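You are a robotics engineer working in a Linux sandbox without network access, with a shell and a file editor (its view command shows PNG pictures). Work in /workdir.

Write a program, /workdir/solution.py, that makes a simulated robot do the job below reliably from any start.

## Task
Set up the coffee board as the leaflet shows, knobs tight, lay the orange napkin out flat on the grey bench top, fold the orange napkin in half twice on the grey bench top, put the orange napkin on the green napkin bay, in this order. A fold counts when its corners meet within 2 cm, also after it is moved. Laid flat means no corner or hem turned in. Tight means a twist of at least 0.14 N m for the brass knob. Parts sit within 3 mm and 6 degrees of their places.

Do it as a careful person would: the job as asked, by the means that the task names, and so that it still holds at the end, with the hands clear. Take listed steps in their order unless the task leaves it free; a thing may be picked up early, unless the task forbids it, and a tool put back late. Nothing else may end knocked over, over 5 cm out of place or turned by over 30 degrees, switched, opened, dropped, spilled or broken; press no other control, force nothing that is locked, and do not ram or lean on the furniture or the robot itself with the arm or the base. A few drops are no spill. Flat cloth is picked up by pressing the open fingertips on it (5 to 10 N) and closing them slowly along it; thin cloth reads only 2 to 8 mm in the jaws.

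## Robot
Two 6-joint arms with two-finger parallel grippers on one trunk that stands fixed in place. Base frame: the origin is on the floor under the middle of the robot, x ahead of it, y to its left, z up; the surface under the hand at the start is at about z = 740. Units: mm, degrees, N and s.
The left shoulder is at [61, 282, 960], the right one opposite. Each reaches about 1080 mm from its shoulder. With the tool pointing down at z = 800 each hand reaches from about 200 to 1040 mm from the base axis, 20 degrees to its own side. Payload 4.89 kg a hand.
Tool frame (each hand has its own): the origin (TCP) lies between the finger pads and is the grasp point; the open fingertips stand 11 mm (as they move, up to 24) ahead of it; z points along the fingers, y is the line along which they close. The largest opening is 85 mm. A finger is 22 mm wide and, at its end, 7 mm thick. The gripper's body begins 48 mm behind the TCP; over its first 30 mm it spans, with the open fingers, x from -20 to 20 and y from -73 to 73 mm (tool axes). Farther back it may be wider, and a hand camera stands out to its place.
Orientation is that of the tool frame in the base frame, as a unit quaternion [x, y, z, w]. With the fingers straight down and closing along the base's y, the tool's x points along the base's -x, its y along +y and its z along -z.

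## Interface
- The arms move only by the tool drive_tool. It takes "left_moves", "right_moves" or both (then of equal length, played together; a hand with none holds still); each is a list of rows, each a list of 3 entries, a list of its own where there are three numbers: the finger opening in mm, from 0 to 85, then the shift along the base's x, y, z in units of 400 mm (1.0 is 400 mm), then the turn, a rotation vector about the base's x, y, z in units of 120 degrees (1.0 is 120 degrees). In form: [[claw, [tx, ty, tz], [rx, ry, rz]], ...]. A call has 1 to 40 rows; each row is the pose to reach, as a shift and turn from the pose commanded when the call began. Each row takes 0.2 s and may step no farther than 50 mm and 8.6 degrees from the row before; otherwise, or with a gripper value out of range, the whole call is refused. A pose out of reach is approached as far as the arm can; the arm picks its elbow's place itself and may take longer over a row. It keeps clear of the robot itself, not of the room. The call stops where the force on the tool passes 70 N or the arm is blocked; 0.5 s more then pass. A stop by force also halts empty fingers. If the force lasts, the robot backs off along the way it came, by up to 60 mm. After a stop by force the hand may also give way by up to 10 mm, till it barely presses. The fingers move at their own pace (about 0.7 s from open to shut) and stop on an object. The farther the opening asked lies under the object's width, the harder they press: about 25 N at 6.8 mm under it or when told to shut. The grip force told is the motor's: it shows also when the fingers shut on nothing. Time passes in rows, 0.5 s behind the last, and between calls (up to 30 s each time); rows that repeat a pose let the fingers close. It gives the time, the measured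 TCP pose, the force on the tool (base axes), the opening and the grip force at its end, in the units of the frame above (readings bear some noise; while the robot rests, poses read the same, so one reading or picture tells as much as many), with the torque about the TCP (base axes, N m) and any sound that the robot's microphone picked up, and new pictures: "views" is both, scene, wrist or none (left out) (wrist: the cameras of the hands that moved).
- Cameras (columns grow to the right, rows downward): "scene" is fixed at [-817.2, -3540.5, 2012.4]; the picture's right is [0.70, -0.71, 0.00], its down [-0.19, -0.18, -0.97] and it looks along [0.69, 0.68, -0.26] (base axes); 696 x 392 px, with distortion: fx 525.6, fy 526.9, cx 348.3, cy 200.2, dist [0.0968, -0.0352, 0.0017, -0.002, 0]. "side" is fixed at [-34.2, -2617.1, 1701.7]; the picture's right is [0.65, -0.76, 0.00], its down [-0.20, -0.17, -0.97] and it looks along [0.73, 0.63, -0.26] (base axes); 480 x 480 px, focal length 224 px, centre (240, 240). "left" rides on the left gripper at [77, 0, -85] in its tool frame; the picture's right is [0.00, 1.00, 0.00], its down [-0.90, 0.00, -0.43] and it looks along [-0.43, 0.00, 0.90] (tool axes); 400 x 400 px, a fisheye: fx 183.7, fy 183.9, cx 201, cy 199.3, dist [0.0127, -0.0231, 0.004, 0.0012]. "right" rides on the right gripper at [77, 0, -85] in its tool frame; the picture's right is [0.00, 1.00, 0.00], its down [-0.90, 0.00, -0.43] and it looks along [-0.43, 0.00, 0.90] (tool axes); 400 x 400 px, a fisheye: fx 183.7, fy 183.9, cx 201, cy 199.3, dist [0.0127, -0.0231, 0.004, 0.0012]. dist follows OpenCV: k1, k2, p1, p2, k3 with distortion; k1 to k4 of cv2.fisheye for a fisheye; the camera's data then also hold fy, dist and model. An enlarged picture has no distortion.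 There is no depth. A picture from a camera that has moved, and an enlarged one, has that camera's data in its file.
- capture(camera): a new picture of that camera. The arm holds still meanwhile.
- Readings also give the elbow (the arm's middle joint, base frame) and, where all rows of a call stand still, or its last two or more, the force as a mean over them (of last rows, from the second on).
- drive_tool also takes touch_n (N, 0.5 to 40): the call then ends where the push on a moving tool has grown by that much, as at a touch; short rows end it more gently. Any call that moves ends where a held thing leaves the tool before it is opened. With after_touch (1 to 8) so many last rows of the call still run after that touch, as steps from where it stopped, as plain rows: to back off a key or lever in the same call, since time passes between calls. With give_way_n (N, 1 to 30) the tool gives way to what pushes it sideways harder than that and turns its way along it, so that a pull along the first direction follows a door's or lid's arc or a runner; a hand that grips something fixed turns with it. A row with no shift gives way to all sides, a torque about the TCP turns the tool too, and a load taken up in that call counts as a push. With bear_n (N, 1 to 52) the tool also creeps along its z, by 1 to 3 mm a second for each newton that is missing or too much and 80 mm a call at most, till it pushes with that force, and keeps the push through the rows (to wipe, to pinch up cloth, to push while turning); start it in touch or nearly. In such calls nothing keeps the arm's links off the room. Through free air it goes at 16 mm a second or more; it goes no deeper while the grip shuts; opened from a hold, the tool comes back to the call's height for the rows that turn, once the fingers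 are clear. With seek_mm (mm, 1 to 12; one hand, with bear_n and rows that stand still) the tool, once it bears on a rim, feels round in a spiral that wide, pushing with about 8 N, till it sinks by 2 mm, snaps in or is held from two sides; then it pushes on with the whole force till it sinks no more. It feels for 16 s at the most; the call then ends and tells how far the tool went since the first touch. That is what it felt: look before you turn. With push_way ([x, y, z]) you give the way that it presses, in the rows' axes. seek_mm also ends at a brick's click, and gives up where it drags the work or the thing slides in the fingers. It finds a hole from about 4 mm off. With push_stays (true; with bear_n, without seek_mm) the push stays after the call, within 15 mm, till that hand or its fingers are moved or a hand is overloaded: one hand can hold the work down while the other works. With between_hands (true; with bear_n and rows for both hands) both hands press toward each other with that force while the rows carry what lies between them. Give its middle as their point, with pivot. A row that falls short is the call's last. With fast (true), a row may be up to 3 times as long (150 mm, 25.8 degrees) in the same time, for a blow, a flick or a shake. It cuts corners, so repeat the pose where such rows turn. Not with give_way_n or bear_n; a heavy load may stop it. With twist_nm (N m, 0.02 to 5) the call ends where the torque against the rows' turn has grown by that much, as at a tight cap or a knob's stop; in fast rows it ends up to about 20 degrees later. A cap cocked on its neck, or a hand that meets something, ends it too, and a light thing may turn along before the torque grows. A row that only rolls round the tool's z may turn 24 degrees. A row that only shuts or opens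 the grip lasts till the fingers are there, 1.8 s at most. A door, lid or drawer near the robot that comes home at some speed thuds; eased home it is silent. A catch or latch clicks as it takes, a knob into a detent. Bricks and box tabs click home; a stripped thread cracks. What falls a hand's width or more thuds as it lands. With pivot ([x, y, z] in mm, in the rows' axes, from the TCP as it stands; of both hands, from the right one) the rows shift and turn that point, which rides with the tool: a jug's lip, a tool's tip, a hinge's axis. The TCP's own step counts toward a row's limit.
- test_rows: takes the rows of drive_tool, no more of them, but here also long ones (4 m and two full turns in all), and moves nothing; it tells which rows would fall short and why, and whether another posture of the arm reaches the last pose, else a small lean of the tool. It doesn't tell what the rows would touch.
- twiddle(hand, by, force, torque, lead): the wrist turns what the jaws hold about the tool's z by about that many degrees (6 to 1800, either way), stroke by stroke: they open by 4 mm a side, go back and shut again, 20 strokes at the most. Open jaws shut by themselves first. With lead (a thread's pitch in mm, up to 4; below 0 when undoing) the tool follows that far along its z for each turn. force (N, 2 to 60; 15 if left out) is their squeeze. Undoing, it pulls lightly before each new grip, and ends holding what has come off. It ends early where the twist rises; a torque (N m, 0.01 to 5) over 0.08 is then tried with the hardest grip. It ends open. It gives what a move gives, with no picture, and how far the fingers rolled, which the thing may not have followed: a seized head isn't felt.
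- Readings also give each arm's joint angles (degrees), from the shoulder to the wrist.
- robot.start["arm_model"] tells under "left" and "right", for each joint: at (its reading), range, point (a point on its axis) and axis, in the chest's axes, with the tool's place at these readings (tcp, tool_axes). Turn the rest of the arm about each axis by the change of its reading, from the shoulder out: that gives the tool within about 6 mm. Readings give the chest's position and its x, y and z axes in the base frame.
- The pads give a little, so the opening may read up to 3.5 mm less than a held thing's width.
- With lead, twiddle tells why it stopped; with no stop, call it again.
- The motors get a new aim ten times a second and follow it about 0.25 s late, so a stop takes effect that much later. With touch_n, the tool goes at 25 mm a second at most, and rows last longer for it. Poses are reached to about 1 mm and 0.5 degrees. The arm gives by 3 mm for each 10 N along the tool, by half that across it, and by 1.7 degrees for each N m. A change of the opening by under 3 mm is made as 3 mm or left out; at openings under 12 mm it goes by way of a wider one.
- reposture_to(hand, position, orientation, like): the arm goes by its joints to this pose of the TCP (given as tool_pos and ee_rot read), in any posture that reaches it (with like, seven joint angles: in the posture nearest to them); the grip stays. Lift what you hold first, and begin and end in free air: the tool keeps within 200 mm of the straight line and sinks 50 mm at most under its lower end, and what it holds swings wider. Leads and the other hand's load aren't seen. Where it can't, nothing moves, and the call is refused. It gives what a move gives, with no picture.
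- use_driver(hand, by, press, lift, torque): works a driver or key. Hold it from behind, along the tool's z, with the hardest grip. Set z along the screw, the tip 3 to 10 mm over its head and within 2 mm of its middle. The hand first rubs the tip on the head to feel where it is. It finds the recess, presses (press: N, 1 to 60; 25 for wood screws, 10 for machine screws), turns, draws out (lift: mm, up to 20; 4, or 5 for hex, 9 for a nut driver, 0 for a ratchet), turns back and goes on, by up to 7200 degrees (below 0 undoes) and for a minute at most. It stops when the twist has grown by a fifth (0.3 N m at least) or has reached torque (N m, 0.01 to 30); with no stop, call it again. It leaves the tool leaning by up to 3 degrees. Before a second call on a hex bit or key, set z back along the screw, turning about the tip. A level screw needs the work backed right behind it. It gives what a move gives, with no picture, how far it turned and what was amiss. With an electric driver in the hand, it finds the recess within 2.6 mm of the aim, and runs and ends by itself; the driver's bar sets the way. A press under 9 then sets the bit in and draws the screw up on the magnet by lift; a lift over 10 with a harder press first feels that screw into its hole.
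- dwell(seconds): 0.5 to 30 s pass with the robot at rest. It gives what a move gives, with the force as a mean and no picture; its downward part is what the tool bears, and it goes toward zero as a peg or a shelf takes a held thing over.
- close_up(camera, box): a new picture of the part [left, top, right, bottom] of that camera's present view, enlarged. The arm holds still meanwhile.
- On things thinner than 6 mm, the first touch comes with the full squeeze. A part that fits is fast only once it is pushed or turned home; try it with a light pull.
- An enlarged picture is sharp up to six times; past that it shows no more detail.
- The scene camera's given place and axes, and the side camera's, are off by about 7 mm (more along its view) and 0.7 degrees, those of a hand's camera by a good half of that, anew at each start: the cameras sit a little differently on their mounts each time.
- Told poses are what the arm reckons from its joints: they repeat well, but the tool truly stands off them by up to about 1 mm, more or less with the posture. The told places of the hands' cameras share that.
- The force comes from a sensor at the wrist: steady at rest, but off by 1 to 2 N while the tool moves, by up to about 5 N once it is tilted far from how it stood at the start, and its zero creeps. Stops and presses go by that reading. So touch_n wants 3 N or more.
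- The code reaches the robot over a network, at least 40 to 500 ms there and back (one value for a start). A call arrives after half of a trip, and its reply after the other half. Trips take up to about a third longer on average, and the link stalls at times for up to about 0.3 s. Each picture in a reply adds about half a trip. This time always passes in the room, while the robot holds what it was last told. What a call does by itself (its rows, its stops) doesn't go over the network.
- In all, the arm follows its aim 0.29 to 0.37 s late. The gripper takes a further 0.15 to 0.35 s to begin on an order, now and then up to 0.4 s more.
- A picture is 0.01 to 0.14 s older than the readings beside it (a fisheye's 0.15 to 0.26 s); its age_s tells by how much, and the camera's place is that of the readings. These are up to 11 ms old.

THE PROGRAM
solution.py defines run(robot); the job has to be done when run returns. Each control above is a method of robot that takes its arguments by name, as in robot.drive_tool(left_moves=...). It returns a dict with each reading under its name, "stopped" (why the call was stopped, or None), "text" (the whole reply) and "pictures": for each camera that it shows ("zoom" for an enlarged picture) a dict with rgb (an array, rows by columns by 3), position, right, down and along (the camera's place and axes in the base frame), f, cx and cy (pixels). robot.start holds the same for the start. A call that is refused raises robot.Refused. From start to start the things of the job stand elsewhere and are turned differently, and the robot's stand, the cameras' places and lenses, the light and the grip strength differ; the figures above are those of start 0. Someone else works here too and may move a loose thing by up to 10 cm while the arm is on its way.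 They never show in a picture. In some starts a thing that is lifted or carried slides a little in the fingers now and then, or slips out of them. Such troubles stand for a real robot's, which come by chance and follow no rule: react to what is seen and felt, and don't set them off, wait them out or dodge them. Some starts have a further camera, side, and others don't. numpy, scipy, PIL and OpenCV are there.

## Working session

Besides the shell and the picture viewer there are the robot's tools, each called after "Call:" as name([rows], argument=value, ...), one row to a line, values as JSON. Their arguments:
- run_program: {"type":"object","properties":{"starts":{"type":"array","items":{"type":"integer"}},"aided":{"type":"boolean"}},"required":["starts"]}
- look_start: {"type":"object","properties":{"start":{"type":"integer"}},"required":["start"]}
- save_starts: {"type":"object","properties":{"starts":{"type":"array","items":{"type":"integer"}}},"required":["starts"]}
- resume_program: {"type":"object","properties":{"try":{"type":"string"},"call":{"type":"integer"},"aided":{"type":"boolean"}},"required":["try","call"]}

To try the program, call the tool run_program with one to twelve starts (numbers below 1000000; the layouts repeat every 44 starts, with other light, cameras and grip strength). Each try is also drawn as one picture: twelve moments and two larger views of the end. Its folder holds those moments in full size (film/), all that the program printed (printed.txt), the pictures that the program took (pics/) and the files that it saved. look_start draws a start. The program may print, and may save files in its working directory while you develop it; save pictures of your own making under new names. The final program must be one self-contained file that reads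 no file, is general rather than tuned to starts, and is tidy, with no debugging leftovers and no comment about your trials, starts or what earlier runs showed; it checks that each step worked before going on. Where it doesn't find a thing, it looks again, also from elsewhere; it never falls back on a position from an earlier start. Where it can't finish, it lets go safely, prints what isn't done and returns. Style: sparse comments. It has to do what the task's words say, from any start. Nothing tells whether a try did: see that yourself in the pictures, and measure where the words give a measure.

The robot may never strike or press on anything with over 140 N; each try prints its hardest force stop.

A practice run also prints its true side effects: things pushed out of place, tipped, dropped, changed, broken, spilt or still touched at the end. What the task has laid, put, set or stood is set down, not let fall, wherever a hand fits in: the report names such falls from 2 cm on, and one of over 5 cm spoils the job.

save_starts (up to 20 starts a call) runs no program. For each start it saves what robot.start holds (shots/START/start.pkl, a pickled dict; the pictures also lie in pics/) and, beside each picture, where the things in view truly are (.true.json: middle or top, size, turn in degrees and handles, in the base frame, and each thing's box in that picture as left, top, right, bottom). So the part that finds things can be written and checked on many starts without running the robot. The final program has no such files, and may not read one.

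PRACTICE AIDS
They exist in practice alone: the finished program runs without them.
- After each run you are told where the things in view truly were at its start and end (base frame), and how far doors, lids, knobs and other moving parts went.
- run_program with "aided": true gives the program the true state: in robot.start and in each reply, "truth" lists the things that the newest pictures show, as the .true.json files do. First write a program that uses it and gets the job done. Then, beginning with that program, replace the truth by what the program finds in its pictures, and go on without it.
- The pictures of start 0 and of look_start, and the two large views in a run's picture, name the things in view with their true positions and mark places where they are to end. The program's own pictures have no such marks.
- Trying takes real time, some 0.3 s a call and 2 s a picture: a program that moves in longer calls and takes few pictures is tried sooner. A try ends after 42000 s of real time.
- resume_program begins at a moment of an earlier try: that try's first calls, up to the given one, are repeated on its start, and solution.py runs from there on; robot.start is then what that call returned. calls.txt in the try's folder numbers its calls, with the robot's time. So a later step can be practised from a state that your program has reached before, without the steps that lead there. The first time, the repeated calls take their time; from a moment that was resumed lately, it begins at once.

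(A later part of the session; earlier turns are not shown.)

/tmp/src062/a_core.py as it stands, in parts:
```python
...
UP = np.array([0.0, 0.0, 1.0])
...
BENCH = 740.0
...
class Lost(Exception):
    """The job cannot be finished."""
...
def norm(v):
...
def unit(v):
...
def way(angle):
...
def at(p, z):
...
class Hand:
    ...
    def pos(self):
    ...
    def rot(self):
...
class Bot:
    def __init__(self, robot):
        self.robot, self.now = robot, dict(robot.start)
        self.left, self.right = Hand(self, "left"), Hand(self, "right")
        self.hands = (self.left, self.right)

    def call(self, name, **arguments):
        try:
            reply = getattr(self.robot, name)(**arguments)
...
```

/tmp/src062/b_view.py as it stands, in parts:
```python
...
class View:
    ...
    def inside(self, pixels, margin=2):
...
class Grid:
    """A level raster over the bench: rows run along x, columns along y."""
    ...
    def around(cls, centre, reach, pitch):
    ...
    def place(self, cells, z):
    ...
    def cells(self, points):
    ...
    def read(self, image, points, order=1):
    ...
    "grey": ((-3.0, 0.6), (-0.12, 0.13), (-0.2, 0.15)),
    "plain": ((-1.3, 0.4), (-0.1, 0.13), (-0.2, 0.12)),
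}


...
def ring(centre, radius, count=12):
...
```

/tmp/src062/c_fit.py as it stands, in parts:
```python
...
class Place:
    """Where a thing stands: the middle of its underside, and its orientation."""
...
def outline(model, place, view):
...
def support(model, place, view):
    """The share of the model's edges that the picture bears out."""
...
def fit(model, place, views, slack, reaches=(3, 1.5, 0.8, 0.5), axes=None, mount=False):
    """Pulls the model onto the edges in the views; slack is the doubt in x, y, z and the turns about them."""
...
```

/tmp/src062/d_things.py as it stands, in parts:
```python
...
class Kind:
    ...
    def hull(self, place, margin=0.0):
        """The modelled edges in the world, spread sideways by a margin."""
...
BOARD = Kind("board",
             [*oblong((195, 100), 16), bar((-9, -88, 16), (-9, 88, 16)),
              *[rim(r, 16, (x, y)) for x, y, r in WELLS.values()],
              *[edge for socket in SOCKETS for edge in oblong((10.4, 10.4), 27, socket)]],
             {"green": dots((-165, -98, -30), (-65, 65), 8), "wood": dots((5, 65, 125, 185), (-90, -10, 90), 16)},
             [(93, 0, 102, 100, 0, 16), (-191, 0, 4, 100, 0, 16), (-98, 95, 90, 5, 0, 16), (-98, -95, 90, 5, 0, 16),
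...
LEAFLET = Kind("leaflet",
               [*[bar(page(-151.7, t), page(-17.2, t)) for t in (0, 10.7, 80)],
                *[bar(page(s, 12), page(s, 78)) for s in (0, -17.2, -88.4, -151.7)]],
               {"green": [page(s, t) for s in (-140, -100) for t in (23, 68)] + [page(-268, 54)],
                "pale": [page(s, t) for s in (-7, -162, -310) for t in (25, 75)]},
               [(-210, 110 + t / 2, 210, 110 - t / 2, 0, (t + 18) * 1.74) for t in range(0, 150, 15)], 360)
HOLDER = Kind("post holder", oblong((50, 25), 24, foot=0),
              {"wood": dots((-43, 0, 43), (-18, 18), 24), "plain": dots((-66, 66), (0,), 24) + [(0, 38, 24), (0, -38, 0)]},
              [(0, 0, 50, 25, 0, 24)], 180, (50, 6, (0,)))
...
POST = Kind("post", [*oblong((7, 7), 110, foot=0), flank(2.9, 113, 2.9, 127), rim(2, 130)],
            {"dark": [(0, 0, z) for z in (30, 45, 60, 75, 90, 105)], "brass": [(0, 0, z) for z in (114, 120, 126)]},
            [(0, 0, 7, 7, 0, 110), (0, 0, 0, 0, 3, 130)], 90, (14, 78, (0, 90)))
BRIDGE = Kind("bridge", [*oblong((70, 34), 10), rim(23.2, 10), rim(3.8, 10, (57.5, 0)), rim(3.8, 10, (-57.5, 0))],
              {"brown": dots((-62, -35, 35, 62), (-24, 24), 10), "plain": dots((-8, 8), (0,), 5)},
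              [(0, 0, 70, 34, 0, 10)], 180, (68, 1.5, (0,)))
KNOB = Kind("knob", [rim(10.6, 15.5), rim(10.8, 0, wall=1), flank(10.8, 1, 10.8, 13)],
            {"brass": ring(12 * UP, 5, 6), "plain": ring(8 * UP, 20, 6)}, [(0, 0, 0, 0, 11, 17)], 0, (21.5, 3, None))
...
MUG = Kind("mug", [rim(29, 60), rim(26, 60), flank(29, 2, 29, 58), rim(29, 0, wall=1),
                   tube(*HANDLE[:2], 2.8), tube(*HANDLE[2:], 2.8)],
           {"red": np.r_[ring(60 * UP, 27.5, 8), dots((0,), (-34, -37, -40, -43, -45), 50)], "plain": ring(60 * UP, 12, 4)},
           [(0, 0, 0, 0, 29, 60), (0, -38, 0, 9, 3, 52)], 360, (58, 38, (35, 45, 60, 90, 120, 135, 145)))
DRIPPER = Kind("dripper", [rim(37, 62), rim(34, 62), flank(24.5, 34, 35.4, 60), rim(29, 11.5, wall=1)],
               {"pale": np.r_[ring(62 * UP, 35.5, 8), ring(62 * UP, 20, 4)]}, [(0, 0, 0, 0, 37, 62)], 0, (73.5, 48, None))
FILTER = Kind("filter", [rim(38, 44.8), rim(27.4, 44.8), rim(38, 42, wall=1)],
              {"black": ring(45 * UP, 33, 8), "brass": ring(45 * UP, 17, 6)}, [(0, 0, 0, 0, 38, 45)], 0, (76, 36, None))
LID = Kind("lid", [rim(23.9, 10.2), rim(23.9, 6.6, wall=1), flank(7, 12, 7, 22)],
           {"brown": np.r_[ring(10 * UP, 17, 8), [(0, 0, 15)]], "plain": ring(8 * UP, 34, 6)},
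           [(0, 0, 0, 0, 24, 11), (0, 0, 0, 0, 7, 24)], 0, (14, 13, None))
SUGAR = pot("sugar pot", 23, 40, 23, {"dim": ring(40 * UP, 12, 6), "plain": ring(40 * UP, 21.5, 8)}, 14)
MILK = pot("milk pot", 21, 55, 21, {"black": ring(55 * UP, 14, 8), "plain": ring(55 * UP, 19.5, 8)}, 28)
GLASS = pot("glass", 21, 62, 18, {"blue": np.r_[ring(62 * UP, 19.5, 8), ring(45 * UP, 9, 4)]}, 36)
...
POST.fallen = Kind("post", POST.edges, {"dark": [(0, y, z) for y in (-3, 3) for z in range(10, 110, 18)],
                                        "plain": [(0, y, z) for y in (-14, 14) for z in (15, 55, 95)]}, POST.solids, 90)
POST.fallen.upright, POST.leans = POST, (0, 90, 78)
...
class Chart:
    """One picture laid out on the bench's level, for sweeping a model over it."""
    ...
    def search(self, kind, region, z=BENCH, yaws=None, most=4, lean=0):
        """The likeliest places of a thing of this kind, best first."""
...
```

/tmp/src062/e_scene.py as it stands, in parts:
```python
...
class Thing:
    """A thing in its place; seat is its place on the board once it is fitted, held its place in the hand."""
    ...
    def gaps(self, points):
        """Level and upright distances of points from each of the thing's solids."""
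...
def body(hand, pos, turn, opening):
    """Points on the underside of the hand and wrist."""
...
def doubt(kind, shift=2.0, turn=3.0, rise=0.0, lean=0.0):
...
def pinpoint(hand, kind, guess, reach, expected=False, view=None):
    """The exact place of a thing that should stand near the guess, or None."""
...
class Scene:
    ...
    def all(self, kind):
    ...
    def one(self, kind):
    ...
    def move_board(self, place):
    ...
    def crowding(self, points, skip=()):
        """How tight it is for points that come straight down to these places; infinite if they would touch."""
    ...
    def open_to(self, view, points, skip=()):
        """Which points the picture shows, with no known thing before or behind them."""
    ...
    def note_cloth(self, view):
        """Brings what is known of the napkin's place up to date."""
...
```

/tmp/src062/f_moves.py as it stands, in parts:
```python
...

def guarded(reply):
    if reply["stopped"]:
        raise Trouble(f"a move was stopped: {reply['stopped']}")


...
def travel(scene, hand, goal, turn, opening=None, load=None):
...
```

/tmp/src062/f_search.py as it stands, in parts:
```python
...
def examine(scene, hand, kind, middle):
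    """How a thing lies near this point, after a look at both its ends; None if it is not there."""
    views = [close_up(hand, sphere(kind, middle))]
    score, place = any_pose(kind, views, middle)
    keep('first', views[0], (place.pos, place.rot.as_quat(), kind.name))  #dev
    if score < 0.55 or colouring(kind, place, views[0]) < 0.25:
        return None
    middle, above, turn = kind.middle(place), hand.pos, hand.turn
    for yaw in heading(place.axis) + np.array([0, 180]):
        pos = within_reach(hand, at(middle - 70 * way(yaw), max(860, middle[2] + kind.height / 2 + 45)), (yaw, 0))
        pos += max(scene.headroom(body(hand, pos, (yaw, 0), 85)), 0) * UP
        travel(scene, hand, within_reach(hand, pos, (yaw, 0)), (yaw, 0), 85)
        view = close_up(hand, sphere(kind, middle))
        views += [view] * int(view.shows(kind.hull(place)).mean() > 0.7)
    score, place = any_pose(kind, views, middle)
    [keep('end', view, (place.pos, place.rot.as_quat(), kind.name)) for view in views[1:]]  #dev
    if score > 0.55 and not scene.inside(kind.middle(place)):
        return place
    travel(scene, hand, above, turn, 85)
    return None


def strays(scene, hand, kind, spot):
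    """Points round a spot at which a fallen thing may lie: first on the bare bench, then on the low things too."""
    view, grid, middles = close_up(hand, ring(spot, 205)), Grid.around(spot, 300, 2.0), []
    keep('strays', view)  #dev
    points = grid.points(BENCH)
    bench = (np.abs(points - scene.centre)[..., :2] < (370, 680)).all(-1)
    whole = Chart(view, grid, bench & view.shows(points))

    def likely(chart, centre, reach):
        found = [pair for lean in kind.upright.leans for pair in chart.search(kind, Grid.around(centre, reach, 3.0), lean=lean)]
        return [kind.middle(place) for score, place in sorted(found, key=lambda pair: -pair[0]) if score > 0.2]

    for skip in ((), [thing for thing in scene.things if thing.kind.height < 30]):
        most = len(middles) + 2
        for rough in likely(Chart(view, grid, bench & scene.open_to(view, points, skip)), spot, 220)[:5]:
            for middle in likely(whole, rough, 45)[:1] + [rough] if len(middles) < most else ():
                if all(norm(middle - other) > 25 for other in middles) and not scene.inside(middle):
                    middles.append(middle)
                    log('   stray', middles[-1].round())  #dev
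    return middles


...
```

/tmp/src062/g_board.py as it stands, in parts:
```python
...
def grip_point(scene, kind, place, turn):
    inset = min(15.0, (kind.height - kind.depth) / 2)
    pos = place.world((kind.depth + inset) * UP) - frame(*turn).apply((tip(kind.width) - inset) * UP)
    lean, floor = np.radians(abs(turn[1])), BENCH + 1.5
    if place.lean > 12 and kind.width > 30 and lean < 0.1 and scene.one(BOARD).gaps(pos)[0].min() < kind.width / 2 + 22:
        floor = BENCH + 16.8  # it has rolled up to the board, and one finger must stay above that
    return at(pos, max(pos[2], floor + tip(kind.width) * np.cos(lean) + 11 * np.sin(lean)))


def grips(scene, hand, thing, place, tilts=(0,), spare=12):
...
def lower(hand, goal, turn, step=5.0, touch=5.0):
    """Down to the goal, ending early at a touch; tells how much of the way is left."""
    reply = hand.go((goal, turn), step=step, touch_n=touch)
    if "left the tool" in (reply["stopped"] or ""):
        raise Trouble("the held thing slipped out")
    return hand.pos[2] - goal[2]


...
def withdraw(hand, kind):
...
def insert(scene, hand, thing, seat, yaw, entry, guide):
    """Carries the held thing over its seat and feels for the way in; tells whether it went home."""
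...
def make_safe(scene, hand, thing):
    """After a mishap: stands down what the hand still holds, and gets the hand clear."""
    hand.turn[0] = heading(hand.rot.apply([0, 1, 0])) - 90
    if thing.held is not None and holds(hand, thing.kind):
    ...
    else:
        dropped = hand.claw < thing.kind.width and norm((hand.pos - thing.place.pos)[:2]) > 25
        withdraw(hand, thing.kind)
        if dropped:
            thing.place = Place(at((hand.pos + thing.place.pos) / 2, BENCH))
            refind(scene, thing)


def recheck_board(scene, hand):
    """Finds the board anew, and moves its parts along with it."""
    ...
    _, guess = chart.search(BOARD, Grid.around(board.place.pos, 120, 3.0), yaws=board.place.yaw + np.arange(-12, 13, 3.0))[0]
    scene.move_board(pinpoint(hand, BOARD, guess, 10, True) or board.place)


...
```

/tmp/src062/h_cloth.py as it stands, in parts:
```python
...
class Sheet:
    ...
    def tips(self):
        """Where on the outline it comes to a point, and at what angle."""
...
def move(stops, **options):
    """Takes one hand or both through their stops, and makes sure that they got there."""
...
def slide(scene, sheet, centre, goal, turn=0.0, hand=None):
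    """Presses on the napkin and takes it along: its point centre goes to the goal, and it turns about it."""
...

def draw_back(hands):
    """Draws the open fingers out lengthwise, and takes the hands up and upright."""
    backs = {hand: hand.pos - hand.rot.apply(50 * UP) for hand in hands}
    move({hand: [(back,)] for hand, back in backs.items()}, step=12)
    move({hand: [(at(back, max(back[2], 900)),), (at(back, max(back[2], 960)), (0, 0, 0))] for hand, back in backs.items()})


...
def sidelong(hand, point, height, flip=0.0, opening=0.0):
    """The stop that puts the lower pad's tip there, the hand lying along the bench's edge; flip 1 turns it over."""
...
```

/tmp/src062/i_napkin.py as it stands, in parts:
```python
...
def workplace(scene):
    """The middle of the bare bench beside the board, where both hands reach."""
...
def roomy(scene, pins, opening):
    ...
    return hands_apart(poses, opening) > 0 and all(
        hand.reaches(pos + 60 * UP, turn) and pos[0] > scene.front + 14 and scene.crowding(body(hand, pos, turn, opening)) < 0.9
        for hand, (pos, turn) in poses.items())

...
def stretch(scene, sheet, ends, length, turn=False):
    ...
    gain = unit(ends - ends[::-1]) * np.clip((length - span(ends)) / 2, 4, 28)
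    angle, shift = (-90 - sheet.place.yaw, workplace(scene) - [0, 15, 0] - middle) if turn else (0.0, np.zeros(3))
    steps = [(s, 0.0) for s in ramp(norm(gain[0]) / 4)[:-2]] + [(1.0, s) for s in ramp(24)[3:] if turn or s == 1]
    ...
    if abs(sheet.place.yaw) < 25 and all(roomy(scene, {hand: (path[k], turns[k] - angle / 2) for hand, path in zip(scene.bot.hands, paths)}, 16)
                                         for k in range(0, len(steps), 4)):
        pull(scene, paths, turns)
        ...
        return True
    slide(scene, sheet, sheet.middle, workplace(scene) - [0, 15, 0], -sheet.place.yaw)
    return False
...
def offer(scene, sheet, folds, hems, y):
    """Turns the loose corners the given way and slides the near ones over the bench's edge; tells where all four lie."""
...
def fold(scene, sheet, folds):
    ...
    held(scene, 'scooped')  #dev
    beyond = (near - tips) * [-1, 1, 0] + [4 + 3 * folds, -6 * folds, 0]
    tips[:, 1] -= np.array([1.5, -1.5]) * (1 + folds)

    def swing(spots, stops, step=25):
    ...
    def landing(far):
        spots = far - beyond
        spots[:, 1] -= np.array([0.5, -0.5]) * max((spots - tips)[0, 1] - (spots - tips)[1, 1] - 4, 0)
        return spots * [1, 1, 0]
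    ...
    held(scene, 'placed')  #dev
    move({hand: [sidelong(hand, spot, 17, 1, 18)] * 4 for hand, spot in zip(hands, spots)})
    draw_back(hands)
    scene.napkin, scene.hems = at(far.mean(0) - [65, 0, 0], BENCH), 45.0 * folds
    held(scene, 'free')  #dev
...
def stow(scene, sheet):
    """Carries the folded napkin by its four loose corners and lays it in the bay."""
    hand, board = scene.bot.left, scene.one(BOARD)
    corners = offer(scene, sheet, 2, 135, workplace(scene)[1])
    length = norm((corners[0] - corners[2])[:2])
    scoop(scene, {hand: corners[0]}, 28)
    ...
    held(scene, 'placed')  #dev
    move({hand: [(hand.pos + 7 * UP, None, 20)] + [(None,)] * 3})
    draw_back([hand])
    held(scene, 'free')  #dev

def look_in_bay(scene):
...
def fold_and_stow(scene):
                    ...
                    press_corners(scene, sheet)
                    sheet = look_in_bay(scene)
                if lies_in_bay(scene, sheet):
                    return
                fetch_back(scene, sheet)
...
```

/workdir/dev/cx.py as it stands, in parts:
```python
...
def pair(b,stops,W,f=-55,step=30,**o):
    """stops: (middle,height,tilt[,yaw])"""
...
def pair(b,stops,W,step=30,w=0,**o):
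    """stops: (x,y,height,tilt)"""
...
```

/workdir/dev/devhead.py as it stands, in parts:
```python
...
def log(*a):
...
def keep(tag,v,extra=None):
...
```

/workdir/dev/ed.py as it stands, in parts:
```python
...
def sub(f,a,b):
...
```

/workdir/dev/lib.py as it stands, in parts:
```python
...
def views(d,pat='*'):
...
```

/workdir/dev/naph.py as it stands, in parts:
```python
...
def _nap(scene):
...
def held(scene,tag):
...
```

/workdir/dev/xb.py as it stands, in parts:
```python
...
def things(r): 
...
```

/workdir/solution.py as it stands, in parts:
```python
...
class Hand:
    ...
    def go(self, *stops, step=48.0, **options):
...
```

View /workdir/dev/m.png

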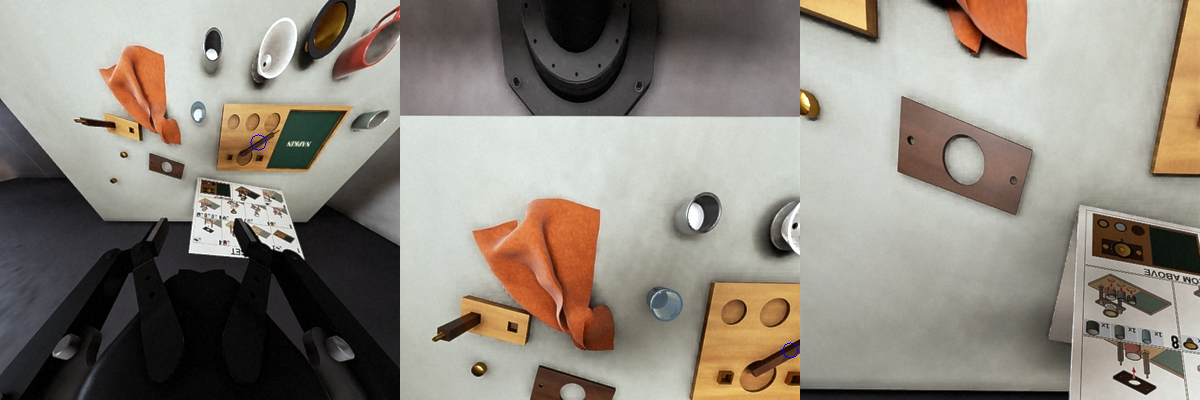

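```bash
cd /workdir && cat > /tmp/e1.py <<'E'
import sys; sys.path.insert(0,'/workdir/dev')
from ed import sub
sub('src/f_search.py','''    """Points round a spot at which a fallen thing may lie: first on the bare bench, then on the low things too."""''',
'''    """Points round a spot at which a fallen thing may lie: on the bare bench, on the board, then on anything low."""''')
sub('src/f_search.py','''    def likely(chart, centre, reach):
        found = [pair for lean in kind.upright.leans for pair in chart.search(kind, Grid.around(centre, reach, 3.0), lean=lean)]
        return [kind.middle(place) for score, place in sorted(found, key=lambda pair: -pair[0]) if score > 0.2]

    for skip in ((), [thing for thing in scene.things if thing.kind.height < 30]):
        most = len(middles) + 2
        for rough in likely(Chart(view, grid, bench & scene.open_to(view, points, skip)), spot, 220)[:5]:
            for middle in likely(whole, rough, 45)[:1] + [rough] if len(middles) < most else ():
''','''    def likely(chart, centre, reach, z):
        found = [pair for lean in kind.upright.leans for pair in chart.search(kind, Grid.around(centre, reach, 3.0), z, lean=lean)]
        return [kind.middle(place) for score, place in sorted(found, key=lambda pair: -pair[0]) if score > 0.2]

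    free, cloth = scene.open_to(view, points), np.zeros(grid.shape, np.uint8)
    for cell in grid.cells(scene.cloth).astype(int):
        cv2.circle(cloth, cell[::-1].tolist(), 7, 1, -1)
    for seen, z, count in ((free & (cloth == 0), BENCH, 2), (scene.open_to(view, points, scene.all(BOARD)) & ~free, BENCH + 14, 2),
                           (scene.open_to(view, points, [thing for thing in scene.things if thing.kind.height < 30]), BENCH + 4, 1)):
        most = len(middles) + count
        for rough in likely(Chart(view, grid, bench & seen), spot, 220, z)[:5]:
            for middle in likely(whole, rough, 45, z)[:1] + [rough] if len(middles) < most else ():
''')
sub('src/f_search.py','''    if score > 0.55 and not scene.inside(kind.middle(place)):''','''    if score > 0.55 and kind.hull(place)[:, 2].min() > BENCH - 5 and not scene.inside(kind.middle(place)):''')
sub('src/d_things.py','''"plain": [(0, y, z) for y in (-14, 14) for z in (15, 55, 95)]''','''"light": [(0, y, z) for y in (-14, 14) for z in (15, 55, 95)]''')
sub('src/b_view.py','''    "plain": ((-1.3, 0.4), (-0.1, 0.13), (-0.2, 0.12)),
''','''    "plain": ((-1.3, 0.4), (-0.1, 0.13), (-0.2, 0.12)),
    "light": ((-0.9, 0.4), (-0.1, 0.4), (-0.95, 0.12)),
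''')
sub('src/g_board.py','''        floor = BENCH + 16.8  # it has rolled up to the board, and one finger must stay above that
''','''        floor = BENCH + 16.8  # it has rolled up to the board, and one finger must stay above that
    if place.lean > 12 and scene.one(BOARD).gaps(pos)[0].min() < 0:
        floor = BENCH + (9.5 if scene.one(BOARD).gaps(pos)[0][:4].min() > kind.width / 2 + 22 else 16.8)
''')
sub('src/g_board.py','''        dropped = hand.claw < thing.kind.width and norm((hand.pos - thing.place.pos)[:2]) > 25
        withdraw(hand, thing.kind)
        if dropped:
            thing.place = Place(at((hand.pos + thing.place.pos) / 2, BENCH))
''','''        back = at(thing.place.pos - hand.pos, 0)
        dropped = hand.claw < thing.kind.width and norm(back) > 25
        withdraw(hand, thing.kind)
        if dropped:
            thing.place = Place(at(hand.pos + unit(back) * min(norm(back) / 2, 120), BENCH))
''')
E
python3 /tmp/e1.py; cat > dev/t22.py <<'E'
exec(open('/workdir/dev/lib.py').read())
V=views('runs/062_start83','strays')
class B: pass
sc=Scene(B()); sc.fronts=[421.]
for k,p,y in [(BOARD,(708.6,427.6),-90.4),(LEAFLET,(844,154),-100.2),(BRIDGE,(798,21),72),(FILTER,(500,431),0),(MUG,(525,543),-96),(GLASS,(632.5,157),0),(DRIPPER,(535,326),0),(LID,(562,783),0),(SUGAR,(643,698),0),(MILK,(527,190),0),(HOLDER,(665,-93),75),(KNOB,(859,-236),0),(KNOB,(750,-138),0),(POST,(658,-120),75)]: sc.things.append(Thing(k,Place(at(p,740),y)))
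sc.note_cloth(V[0]); print(len(sc.cloth))
for v,spot in zip(V,[(730,270),(590,70),(930,70)]):
    close_up=lambda *a:v
    print(strays(sc,v.hand,POST.fallen,at(spot,740)))
E
python3 dev/t22.py
```

```text
157
   stray [705. 380. 761.]
   stray [717. 353. 774.]
   stray [708. 227. 751.]
[array([705., 380., 761.]), array([717.  , 353.  , 774.36]), array([708., 227., 751.])]
   stray [670.  96. 805.]
   stray [661.  93. 747.]
   stray [670. 225. 761.]
   stray [697. 225. 761.]
   stray [604. 291. 751.]
[array([670.,  96., 805.]), array([661.,  93., 747.]), array([670., 225., 761.]), array([697., 225., 761.]), array([604., 291., 751.])]
   stray [1130.  -12.  747.]
   stray [1133.   24.  747.]
   stray [740. 228. 761.]
   stray [803. 237. 819.]
   stray [770. 231. 761.]
   stray [779.  54. 751.]
   stray [824.  15. 751.]
[array([1130.,  -12.,  747.]), array([1133.,   24.,  747.]), array([740., 228., 761.]), array([803., 237., 819.]), array([770., 231., 761.]), array([779.,  54., 751.]), array([824.,  15., 751.])]
```

```bash
cd /workdir && cat > /tmp/e2.py <<'E'
import sys; sys.path.insert(0,'/workdir/dev')
from ed import sub
f='src/i_napkin.py'
sub(f,'''scene.crowding(body(hand, pos, turn, opening)) < 0.9''','''scene.crowding(body(hand, pos, turn, opening)) < 0.3''')
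sub(f,'''    angle, shift = (-90 - sheet.place.yaw, workplace(scene) - [0, 15, 0] - middle) if turn else (0.0, np.zeros(3))''',
'''    goal = workplace(scene) - [0, 35, 0]
    angle, shift = (-90 - sheet.place.yaw, goal - middle) if turn else (0.0, np.zeros(3))''')
sub(f,'''for k in range(0, len(steps), 4)):''','''for k in range(0, len(steps), 2)):''')
sub(f,'''    slide(scene, sheet, sheet.middle, workplace(scene) - [0, 15, 0], -sheet.place.yaw)''','''    slide(scene, sheet, sheet.middle, goal, -sheet.place.yaw)''')
sub(f,'''    beyond = (near - tips) * [-1, 1, 0] + [4 + 3 * folds, -6 * folds, 0]
    tips[:, 1] -= np.array([1.5, -1.5]) * (1 + folds)
''','''    beyond = (near - tips) * [-1, 1, 0] + [folds, 0, 0]
    tips[:, 1] -= np.array([0.5, -0.5]) * (3 + 8 * folds)  # a taut hem would spring aside when it is let go
''')
sub(f,'''(spots - tips)[1, 1] - 4, 0)''','''(spots - tips)[1, 1], 0)''')
sub(f,'''    move({hand: [sidelong(hand, spot, 17, 1, 18)] * 4 for hand, spot in zip(hands, spots)})
    draw_back(hands)
''','''    for hand, spot in zip(hands, spots):
        slip_out(hand, sidelong(hand, spot, 17, 1, 18))
        held(scene, 'out')  #dev
    stand_up(hands)
''')
sub(f,'''    move({hand: [(hand.pos + 7 * UP, None, 20)] + [(None,)] * 3})
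    draw_back([hand])
''','''    slip_out(hand, (hand.pos + 7 * UP, None, 20))
    stand_up([hand])
''')
sub(f,'''    hand, board = scene.bot.left, scene.one(BOARD)
    corners = offer(''','''    hand, board = scene.bot.left, scene.one(BOARD)
    recheck_board(scene, hand)
    corners = offer(''')
sub(f,'''                    sheet = look_in_bay(scene)
                if lies''','''                    sheet = look_in_bay(scene)
                corner_views(scene, sheet)  #dev
                if lies''')
f='src/h_cloth.py'
sub(f,'''def draw_back(hands):
    """Draws the open fingers out lengthwise, and takes the hands up and upright."""
    backs = {hand: hand.pos - hand.rot.apply(50 * UP) for hand in hands}
    move({hand: [(back,)] for hand, back in backs.items()}, step=12)
    move({hand: [(at(back, max(back[2], 900)),), (at(back, max(back[2], 960)), (0, 0, 0))] for hand, back in backs.items()})
''','''def slip_out(hand, opened):
    """Opens the fingers to this stop, and draws them lengthwise from under the cloth."""
    move({hand: [opened] + [(None,)] * 3})
    move({hand: [(hand.pos - hand.rot.apply(50 * UP),)]}, step=12)


def stand_up(hands):
    move({hand: [(at(hand.pos, max(hand.pos[2], 900)),), (at(hand.pos, max(hand.pos[2], 960)), (0, 0, 0))] for hand in hands})
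''')
sub('src/g_board.py','''    scene.move_board(pinpoint(hand, BOARD, guess, 10, True) or board.place)
''','''    view = close_up(hand, np.r_[BOARD.hull(guess, 15), BOARD.hull(board.place)])
    places = [fit(BOARD.edges, start, [view], doubt(BOARD, 6), (7, 5, 3, 2, 1.2, 0.8)) for start in (guess, board.place)]
    place = max(places, key=lambda place: support(BOARD.edges, place, view))
    log(' recheck', guess.pos - board.place.pos, place.pos - board.place.pos, place.yaw - board.place.yaw, support(BOARD.edges, place, view))  #dev
    if support(BOARD.edges, place, view) > 0.4:
        scene.move_board(place)
''')
sub('src/a_core.py','''        self.hands = (self.left, self.right)

    def call(self, name, **arguments):
        try:''','''        self.hands, self.deadline = (self.left, self.right), 9000.0

    def call(self, name, **arguments):
        if self.now["time"] > self.deadline:
            self.deadline = np.inf
            raise Lost("it takes too long")
        try:''')
E
python3 /tmp/e2.py; cat >> dev/naph.py <<'E'
def corner_views(scene,sheet):
    h=scene.bot.left; C,t=_nap(scene); out=way(135+sheet.place.yaw); c=at(sheet.outline[(sheet.outline@out).argmax()]-12*out,BENCH+14)
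    keep('corner_top',close_up(h,ring(c,45)),C)
    for tag,yaw,off in(('in',135,-55),('out',-45,45)):
        travel(scene,h,at(c+off*out,BENCH+62),(yaw,0),85); keep('corner_'+tag,close_up(h,ring(c,42)),C)
E
for r in 062_start78 062_start85 062_start26; do grep -B3 "left the tool" runs/$r/trace.txt | awk '$1+0>400' | cut -c1-210 | grep -B1 "STOP"; done
```

```text
518 t=1438.2 rt=2878 drive_tool {'bear_n': 7} left [732.1, 49.3, 765.5] w=3.2 F=[0.6, 0.4, 7.1] right [615.1, -15.2, 765.6] w=0.0 F=[0.1, 0.4, 6.2]  []
519 t=1439.5 rt=2891 drive_tool {} left [730.7, 49.1, 775.2] w=3.2 F=[-1.1, 0.1, -0.4] right [614.9, -15.0, 775.9] w=0.0 F=[0.4, 0.0, -0.7] STOP:stopped in row 3 (right hand): the held thing left the tool; the 
--
659 t=1795.5 rt=3920 drive_tool {'bear_n': 4} left [447.3, -189.5, 753.3] w=80.4 F=[-1.3, 1.6, 8.0]  []
660 t=1796.8 rt=3923 drive_tool {} left [446.5, -188.8, 789.3] w=79.2 F=[-0.9, 0.0, 0.0] STOP:stopped in row 4 (left hand): the held thing left the tool; the commanded pose is now the measured one ['stopped in 
--
683 t=1852.5 rt=3977 drive_tool {} left [411.2, -90.1, 735.9] w=77.2 F=[-1.9, 0.0, -0.2] right [410.7, -280.0, 735.0] w=78.0 F=[0.2, 0.8, -1.5]  []
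684 t=1857.5 rt=3989 drive_tool {} left [402.6, -60.1, 756.8] w=1.6 F=[-2.5, -1.2, 1.3] right [403.2, -311.5, 756.9] w=0.0 F=[0.1, 1.2, -1.8] STOP:stopped in row 16 (right hand): the held thing left the tool; t
444 t=1071.4 rt=1453 drive_tool {} right [729.7, 26.1, 795.1] w=50.0 F=[0.1, -0.1, -1.2]  ['head pan, tilt: [14.9, 50.2]']
445 t=1073.4 rt=1455 drive_tool {} right [812.4, -174.6, 824.3] w=42.4 F=[-0.5, 0.3, -0.2] STOP:stopped in row 7 (right hand): the held thing left the tool; the commanded pose is now the measured one ['head pan
--
658 t=1566.9 rt=2949 drive_tool {} right [811.9, -174.1, 767.1] w=50.0 F=[0.5, 0.2, -0.3]  ['head pan, tilt: [14.9, 50.2]']
659 t=1568.4 rt=2951 drive_tool {} right [812.2, -174.1, 795.1] w=41.2 F=[0.0, 0.2, -0.4] STOP:stopped in row 3 (right hand): the held thing left the tool; the commanded pose is now the measured one ['head pan,
--
667 t=1581.4 rt=2962 drive_tool {} right [814.9, -174.3, 795.1] w=50.0 F=[-0.3, 0.1, -1.7]  ['head pan, tilt: [14.9, 50.2]']
668 t=1583.2 rt=2964 drive_tool {} right [755.3, -31.8, 842.8] w=42.0 F=[0.0, 0.6, -1.0] STOP:stopped in row 5 (right hand): the held thing left the tool; the commanded pose is now the measured one ['head pan, 
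406 t=1128.3 rt=1515 drive_tool {} right [723.9, -165.2, 794.9] w=50.0 F=[-0.2, 0.2, -1.7]  ['head pan, tilt: [9.9, 48.3]']
407 t=1130.5 rt=1517 drive_tool {} right [806.8, -365.9, 824.4] w=42.4 F=[-0.2, 1.2, -0.5] STOP:stopped in row 7 (right hand): the held thing left the tool; the commanded pose is now the measured one ['head pan
```

```bash
cd /workdir && grep -H "gripped post holder\|held post holder\|relocated post" runs/05[5-9]*/log.txt runs/06*/log.txt | sed 's/runs.//; s/.log.txt//' | cut -c1-170; grep -h "gripped" runs/062_start85/log.txt | cut -c1-90 | head -16
```

```text
055_start1: gripped post holder 50.0 [-0.12  0.13  0.06] [-0.2 -1.3  0.3] 22.4
055_start1: held post holder 50.0 change [ 0.53  0.1  -0.98] [-0.78  0.07 -0.  ] 0.9 no truth
055_start12: gripped post holder 50.0 [ 0.36  0.13 -0.04] [-0.6  0.6  2. ] 20.4
055_start12: held post holder 50.0 change [-1.21  0.3  -1.14] [-0.21  0.4  -0.  ] 0.93 [err [-0.6, 1.1, -1.0] yaw -0.2 truetilt 0]
055_start3: gripped post holder 50.0 [-0.19  0.04  0.56] [ 0.3 -1.3 -0.8] 29.0
055_start3: held post holder 50.0 change [-0.41 -0.58 -0.56] [-0.04  0.16  0.  ] 0.91 no truth
055_start3: gripped post holder 50.0 [ 0.35  0.32 -0.14] [-1.3  0.2  1. ] 29.9
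055_start3: held post holder 50.0 change [ 0.15 -0.44 -0.86] [ 0.29 -0.31  0.  ] 0.96 no truth
055_start3: held post holder 50.0 change [ 0.16 -0.5  -0.98] [ 0.38 -0.27  0.  ] 0.93 no truth
055_start3: gripped post holder 50.0 [-0.08  0.32 -0.14] [ 0.1 -1.2 -0.1] 29.4
055_start3: held post holder 50.0 change [ 0.1  -0.2  -1.14] [0.23 0.16 0.  ] 0.96 no truth
055_start3: held post holder 50.0 change [-0.53 -0.06 -1.1 ] [ 0.09  0.33 -0.  ] 0.96 no truth
055_start3: gripped post holder 50.0 [-0.    0.28 -0.44] [-0.8  0.  -0.7] 29.2
055_start3: held post holder 50.0 change [ 0.16  0.27 -1.06] [ 0.12 -0.61 -0.  ] 0.96 no truth
055_start3: held post holder 50.0 change [-0.15  0.34 -1.2 ] [ 0.32 -0.31  0.  ] 0.93 no truth
055_start3: gripped post holder 50.0 [-0.2   0.05  0.26] [-0.2 -1.1  0.9] 29.2
055_start3: held post holder 50.0 change [-0.07 -0.08 -3.94] [-0.08 -0.2  -0.  ] 0.95 no truth
055_start3: held post holder 50.0 change [-0.32 -0.36 -3.69] [-0.03 -0.03 -0.  ] 0.95 no truth
055_start3: gripped post holder 50.0 [-0.02  0.01  0.06] [-0.7 -0.9  0.8] 29.2
055_start3: held post holder 50.0 change [-0.33  0.02 -1.14] [0.44 0.14 0.  ] 0.97 no truth
055_start3: held post holder 50.0 change [-0.24 -0.43 -0.92] [0.14 0.05 0.  ] 0.95 no truth
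055_start3: gripped post holder 50.0 [ 0.09  0.2  -0.04] [-0.7 -0.9  0.3] 28.8
055_start3: held post holder 50.0 change [ 0.18 -0.02 -0.66] [ 0.19 -0.17  0.  ] 0.95 no truth
055_start3: held post holder 50.0 change [-0.26  0.05 -1.25] [ 0.13 -0.05  0.  ] 0.95 no truth
055_start9: gripped post holder 50.0 [ 0.18  0.65 -0.24] [ 0.3 -0.9  0.5] 20.6
055_start9: held post holder 50.0 change [ 0.06 -0.32 -0.78] [-0.2   0.01 -0.  ] 0.94 no truth
055_start9: gripped post holder 50.0 [ 0.19 -0.05 -0.44] [-0.2 -1.2  0.5] 20.4
055_start9: held post holder 50.0 change [-0.24 -0.15 -0.71] [-0.22 -0.19 -0.  ] 0.89 no truth
058_start13: gripped post holder 49.9 [ 0.04 -0.19  0.36] [-0.1 -0.4  0.6] 24.7
058_start13: held post holder 49.9 change [ 0.7  -0.41 -0.46] [-0.03 -0.33  0.  ] 0.92 no truth
058_start16: gripped post holder 50.0 [ 0.12 -0.14 -0.14] [-1.4  0.7  0.8] 25.9
058_start16: held post holder 50.0 change [-0.15 -0.16 -0.98] [-0.44  0.14 -0.  ] 0.91 no truth
058_start16: gripped post holder 50.0 [ 0.08  0.24 -0.04] [-0.1  1.6  0.1] 26.2
058_start16: held post holder 50.0 change [ 0.12 -0.34 -0.1 ] [ 0.05 -0.22 -0.  ] 0.85 no truth
058_start17: gripped post holder 50.0 [-0.33 -0.08 -0.64] [-0.2  1.3 -0.3] 33.2
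058_start17: held post holder 50.0 change [ 0.01  0.27 -0.67] [0.13 0.1  0.  ] 0.91 no truth
058_start17: gripped post holder 50.0 [-0.55  0.24  0.36] [-1.1  1.6 -0.8] 33.1
058_start17: held post holder 50.0 change [ 0.39  0.11 -1.02] [ 0.29 -0.46  0.  ] 0.91 no truth
058_start20: gripped post holder 50.0 [ 0.37  0.09 -0.54] [-1.2  1.5  1.2] 28.8
058_start20: held post holder 50.0 change [ 0.33  0.31 -0.56] [-0.49  0.34 -0.  ] 0.92 no truth
058_start20: gripped post holder 50.0 [-0.54 -0.43  0.36] [-1.4  0.7  1.7] 28.6
058_start20: held post holder 50.0 change [ 0.18 -0.92 -0.77] [-0.41  0.2   0.  ] 0.89 no truth
058_start3: gripped post holder 50.0 [-0.04  0.29  0.26] [-0.2 -0.6 -0.1] 29.1
058_start3: held post holder 50.0 change [-0.23  0.27 -0.48] [ 0.   -0.07  0.  ] 0.92 no truth
058_start3: gripped post holder 50.0 [0.15 0.27 0.16] [ 0.  -1.  -1.1] 29.9
058_start3: held post holder 50.0 change [-0.16  0.02 -1.07] [ 0.33 -0.24 -0.  ] 0.95 no truth
058_start9: gripped post holder 50.0 [-0.41 -0.41  0.36] [ 0.2 -1.   0.8] 20.5
058_start9: held post holder 50.0 change [ 0.14 -0.42 -0.62] [-0.17 -0.29 -0.  ] 0.95 no truth
058_start9: gripped post holder 50.0 [ 0.44 -0.58  0.26] [-0.2 -0.2  0.4] 20.8
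058_start9: held post holder 50.0 change [-0.   -0.   -0.72] [-0.16 -0.01 -0.  ] 0.89 no truth
059_start23: gripped post holder 50.0 [-0.19  0.37  0.16] [ 0.2 -0.1  0.1] 27.2
059_start23: held post holder 50.0 change [-0.01  0.32 -0.66] [-0.04 -0.1   0.  ] 0.92 no truth
059_start23: gripped post holder 50.0 [-0.23 -0.17 -0.34] [ 0.5 -0.4  0.3] 27.7
059_start23: held post holder 50.0 change [-0.12 -0.56 -0.31] [-0.04  0.35  0.  ] 1.0 no truth
059_start24: gripped post holder 50.0 [ 0.27  0.4  -0.04] [-0.2 -0.4  0. ] 28.7
059_start24: held post holder 50.0 change [-0.38  0.52 -0.88] [-0.35  0.13 -0.  ] 0.91 [err [-0.6, 0.7, -0.9] yaw -0.1 truetilt 0]
059_start24: gripped post holder 50.0 [ 0.27 -0.39  0.96] [-0.9 -0.5 -0.7] 29.4
059_start24: held post holder 50.0 change [-0.28 -0.16 -0.72] [-0.32  0.25  0.  ] 0.94 [err [-0.5, 0.1, -0.4] yaw 0.8 truetilt 1]
059_start25: gripped post holder 50.0 [0.39 0.14 0.16] [-0.2  0.3  0.5] 24.6
059_start25: held post holder 50.0 change [-0.    0.3  -0.45] [-0.29 -0.12  0.  ] 0.87 no truth
059_start25: gripped post holder 50.0 [ 0.13 -0.01  0.06] [0.1 0.9 1.5] 24.9
059_start25: held post holder 50.0 change [ 0.13  0.21 -0.68] [-0.43 -0.21  0.  ] 0.89 no truth
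059_start27: gripped post holder 50.0 [ 0.59 -0.03  0.06] [-0.4 -0.4  0.9] 43.3
059_start27: held post holder 50.0 change [ 0.78  0.03 -0.73] [-0.56 -0.03  0.  ] 0.9 no truth
059_start38: gripped post holder 49.9 [-0.25  0.06  0.66] [-0.2  0.  -0.1] 42.9
059_start38: held post holder 49.9 change [ 0.01  0.28 -0.57] [-0.91  0.53 -0.  ] 0.95 no truth
059_start38: gripped post holder 49.9 [0.11 0.23 0.66] [ 0.1  0.  -0.4] 42.8
059_start38: held post holder 49.9 change [ 0.09  0.71 -0.48] [ 0.29 -0.29  0.  ] 0.84 no truth
059_start48: gripped post holder 49.9 [ 0.3   0.02 -0.14] [-0.9  0.  -0.1] 39.4
059_start48: held post holder 49.9 change [-0.44 -0.01 -1.07] [-0.41  0.02  0.  ] 0.89 no truth
061_start28:relocated post [ 571.76 -220.3   740.  ] -175.39 for [ 572. -220.  740.] 94.65 from [ 705.17 -157.16  746.  ] 94.52
061_start28: gripped post holder 50.0 [0.43 0.03 0.32] [ 0.9 -1.2  1.3] 21.2
061_start28: held post holder 50.0 change [-0.11  0.19 -0.22] [ 0.17 -0.09 -0.06] 0.93 [err [-0.3, 0.1, -0.2] yaw -0.3 truetilt 0]
061_start28:relocated post holder [ 911.93 -179.94  740.  ] 94.39 for [ 912. -180.  740.] 94.86 from [ 703.06 -129.08  740.  ] 94.78
061_start34:relocated post [ 711.44 -119.61  740.  ] -26.79 for [ 711.5 -120.   740. ] 63.48 from [880.33 -92.83 746.  ] 64.7
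061_start34: gripped post holder 50.2 [0.07 0.03 0.02] [-0.8  0.2 -2.3] 33.8
061_start34: held post holder 50.2 change [ 0.43  0.33 -3.15] [-2.57  1.21 -0.04] 0.66 no truth
061_start34:relocated post holder [ 631.84 -300.52  740.  ] 63.43 for [ 631.5 -300.   740. ] 63.55 from [892.36 -67.05 740.  ] 64.76
062_start26: gripped post holder 50.0 [-0.57 -0.02 -0.14] [-0.3  0.6 -0.5] 21.3
062_start26: gripped post holder 50.0 [ 0.83 -0.17 -0.24] [-0.7  0.5 -0.1] 21.4
062_start26: held post holder 50.0 change [ 0.91  0.23 -0.88] [-0.4   0.17 -0.  ] 0.93 no truth
062_start26:relocated post holder [ 807.31 -365.77  740.  ] 88.78 for [ 806.84 -365.4   740.  ] 89.03 from [ 724.27 -165.38  740.  ] 89.15
062_start26: gripped post holder 50.0 [0.01 0.09 0.06] [-0.2  0.4 -0.2] 21.9
062_start26: held post holder 50.0 change [ 0.79 -0.36 -0.85] [-0.24  0.28 -0.  ] 0.95 no truth
062_start26:relocated post holder [ 724.43 -165.24  740.  ] 88.55 for [ 724.27 -165.38  740.  ] 89.15 from [ 724.27 -165.38  740.  ] 89.15
062_start80: gripped post holder 49.9 [ 0.19  0.49 -0.44] [ 0.4 -0.1  0.2] 30.8
062_start80: held post holder 49.9 change [ 0.13 -0.16 -1.33] [-0.06 -0.51 -0.  ] 0.91 no truth
062_start80:relocated post holder [ 857.83 -266.62  740.  ] 91.81 for [ 857.62 -267.88  740.  ] 91.88 from [731.01 -67.49 740.  ] 91.94
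062_start80: gripped post holder 49.9 [-0.07 -0.25  0.46] [ 1.1  0.1 -1.4] 31.2
062_start80: held post holder 49.9 change [ 0.31 -0.45 -0.76] [-0.04 -0.28  0.  ] 0.91 no truth
062_start80:relocated post holder [730.15 -66.69 740.  ] 92.03 for [731.01 -67.49 740.  ] 91.94 from [731.01 -67.49 740.  ] 91.94
062_start81: gripped post holder 49.9 [-0.09 -0.62  0.16] [-0.5 -0.7  4.6] 21.6
062_start81: held post holder 49.9 change [ 0.49  0.19 -0.62] [-0.24 -0.19  0.  ] 0.94 no truth
062_start81:relocated post holder [ 868.2  -229.11  740.  ] 76.31 for [ 868.1  -228.87  740.  ] 76.34 from [833.49 -28.88 740.  ] 76.38
062_start81: gripped post holder 49.9 [-0.09  0.45  0.06] [ 0.4  0.  -0.2] 21.5
062_start81: held post holder 49.9 change [ 0.39 -0.57 -0.61] [-0.03 -0.04  0.  ] 0.95 no truth
062_start81:relocated post holder [833.08 -28.68 740.  ] 76.33 for [833.49 -28.88 740.  ] 76.38 from [833.49 -28.88 740.  ] 76.38
062_start84: gripped post holder 49.9 [0.03 0.65 0.26] [ 0.4 -0.7  1.2] 36.8
062_start84: held post holder 49.9 change [ 0.39 -0.31 -0.47] [ 0.09 -0.3   0.  ] 0.95 no truth
062_start84:relocated post holder [ 823.97 -305.17  740.  ] 114.35 for [ 824.46 -304.67  740.  ] 114.46 from [ 737.27 -105.15  740.  ] 114.73
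062_start84: gripped post holder 49.9 [-0.46  0.24 -0.04] [0.6 0.5 0.6] 37.1
062_start84: held post holder 49.9 change [ 0.05 -0.23 -0.89] [-0.21 -0.15 -0.  ] 0.98 no truth
062_start84:relocated post holder [ 737.48 -105.39  740.  ] 115.14 for [ 737.27 -105.15  740.  ] 114.73 from [ 737.27 -105.15  740.  ] 114.73
062_start85: gripped post holder 50.0 [ 0.19 -0.01  0.16] [-0.8  0.2  0. ] 28.5
062_start85: gripped post holder 50.0 [-0.31 -0.06  0.16] [-0.2 -0.1 -0.3] 27.8
062_start85: held post holder 50.0 change [ 0.2  -0.25 -0.24] [-0.11  0.01  0.  ] 0.95 no truth
062_start85:relocated post holder [ 812.56 -174.42  740.  ] 97.53 for [ 812.33 -174.18  740.  ] 97.52 from [729.81  26.11 740.  ] 97.6
062_start85: gripped post holder 50.0 [-0.72  0.06 -0.24] [ 0.5  0.2 -0.3] 27.6
062_start85: gripped post holder 50.0 [-0.23  0.2   0.26] [-0.3  0.1 -0.6] 28.1
062_start85: gripped post holder 50.0 [ 0.22  0.11 -0.04] [-0.2  0.  -0.4] 28.7
062_start85: held post holder 50.0 change [ 0.35 -0.2  -0.27] [-0.25 -0.51  0.  ] 0.97 no truth
062_start85:relocated post holder [729.84  25.74 740.  ] 97.87 for [729.81  26.11 740.  ] 97.6 from [729.81  26.11 740.  ] 97.6
 gripped post 14.0 [ 0.13 -0.66 -0.11] [-0.1  0.4  0.2] 27.8
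 gripped post 14.0 [ 0.35 -0.1   0.29] [-0.4  0.2  0. ] 27.5
 gripped mug 57.5 [-0.07 -0.08  0.03] [ 0.2 -0.4  0.4] 28.2
 gripped bridge 68.0 [0.25 0.44 0.09] [-0.2  0.1  0.3] 28.1
 gripped bridge 68.0 [-0.15 -0.08  0.45] [-0.1  0.1  0.4] 28.1
 gripped knob 21.6 [ 0.18  0.25 -0.16] [-0.3 -0.9  0.2] 27.9
 gripped knob 21.6 [0.16 0.68 0.36] [ 0.  -0.2  1.8] 31.6
 gripped knob 22.0 [ 0.02  0.42 -0.88] [ 1.7  0.5 -1.7] 28.3
 gripped knob 21.6 [-0.11 -0.6   0.04] [-0.2  0.2 -0.8] 28.4
 gripped knob 21.6 [-0.01 -0.21  0.44] [-0.1 -0.1  0.7] 27.9
 gripped knob 22.0 [-0.11  0.04  0.44] [0.1 0.  0.6] 34.6
 gripped dripper 72.8 [-0.08  0.17 -0.22] [-0.1 -0.7  0.9] 22.0
 gripped filter 75.6 [0.88 0.03 0.24] [-0.3 -0.1  0.1] 25.2
 gripped sugar pot 45.2 [ 0.27  0.   -0.14] [-0.7 -0.2  0.7] 28.3
 gripped milk pot 40.7 [-0.22 -0.76  0.04] [-0.7 -0.3  0.1] 20.8
 gripped glass 40.5 [0.86 0.46 0.44] [-0.9  0.3 -0.1] 21.1
```

```bash
cd /workdir && python3 - <<'E'
import sys; sys.path.insert(0,'/workdir/dev')
from ed import sub
sub('src/h_cloth.py','''    guarded(reply)
    for hand, own in stops.items():''','''    if not dropped(reply):
        guarded(reply)
    for hand, own in stops.items():''')
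sub('src/f_moves.py','''def guarded(reply):''','''def dropped(reply):
    return "left the tool" in (reply["stopped"] or "")


def guarded(reply):''')
sub('src/g_board.py','''    reply = hand.go((goal, turn), step=step, touch_n=touch)
    if "left the tool" in (reply["stopped"] or ""):''','''    if dropped(hand.go((goal, turn), step=step, touch_n=touch)):''')
sub('src/g_board.py','''        dropped = hand.claw < thing.kind.width and norm(back) > 25
        withdraw(hand, thing.kind)
        if dropped:''','''        astray = hand.claw < thing.kind.width and norm(back) > 25
        withdraw(hand, thing.kind)
        if astray:''')
E
cat > dev/final.py <<'E'
import glob,re,ast,builtins
out=[]
for f in sorted(glob.glob('/workdir/src/*.py')):
    out.append('\n'.join(l for l in open(f).read().split('\n') if not l.rstrip().endswith('#dev')).strip('\n'))
s='\n\n\n'.join(out)+'\n'
t=ast.parse(s)
defined={n.id for n in ast.walk(t) if isinstance(n,ast.Name) and isinstance(n.ctx,ast.Store)}|{n.name for n in ast.walk(t) if isinstance(n,(ast.FunctionDef,ast.ClassDef,ast.ExceptHandler))}|{a.arg for a in ast.walk(t) if isinstance(a,ast.arg)}|{(a.asname or a.name) for a in ast.walk(t) if isinstance(a,ast.alias)}
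used={n.id for n in ast.walk(t) if isinstance(n,ast.Name) and isinstance(n.ctx,ast.Load)}|{n.attr for n in ast.walk(t) if isinstance(n,ast.Attribute)}
print('undefined',{n.id for n in ast.walk(t) if isinstance(n,ast.Name)}-defined-set(dir(builtins)))
print('unused',defined-used)
for fn in [n for n in ast.walk(t) if isinstance(n,ast.FunctionDef)]:
    st={n.id for n in ast.walk(fn) if isinstance(n,ast.Name) and isinstance(n.ctx,ast.Store)}|{n.name for n in ast.walk(fn) if isinstance(n,ast.ExceptHandler) and n.name}|{a.arg for a in fn.args.args}
    ld={n.id for n in ast.walk(fn) if isinstance(n,ast.Name) and isinstance(n.ctx,ast.Load)}
    if st-ld-{'_','self'}: print(' unused in',fn.name,st-ld-{'_','self'})
print(len(s.split('\n')),'lines; longest',max(map(len,s.split('\n'))))
open('/workdir/solution.py','w').write(s)
E
python3 dev/final.py; dev/mk.sh dev/naph.py dev/full.py
```

```text
undefined set()
unused {None, '_', '__mul__', 'LENS', '__init__', 'trouble', 'optimize'}
 unused in relocate {'trouble'}
 unused in install {'trouble'}
 unused in flatten {'trouble'}
 unused in fold_and_stow {'trouble'}
2356 lines; longest 151
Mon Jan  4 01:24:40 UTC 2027
```

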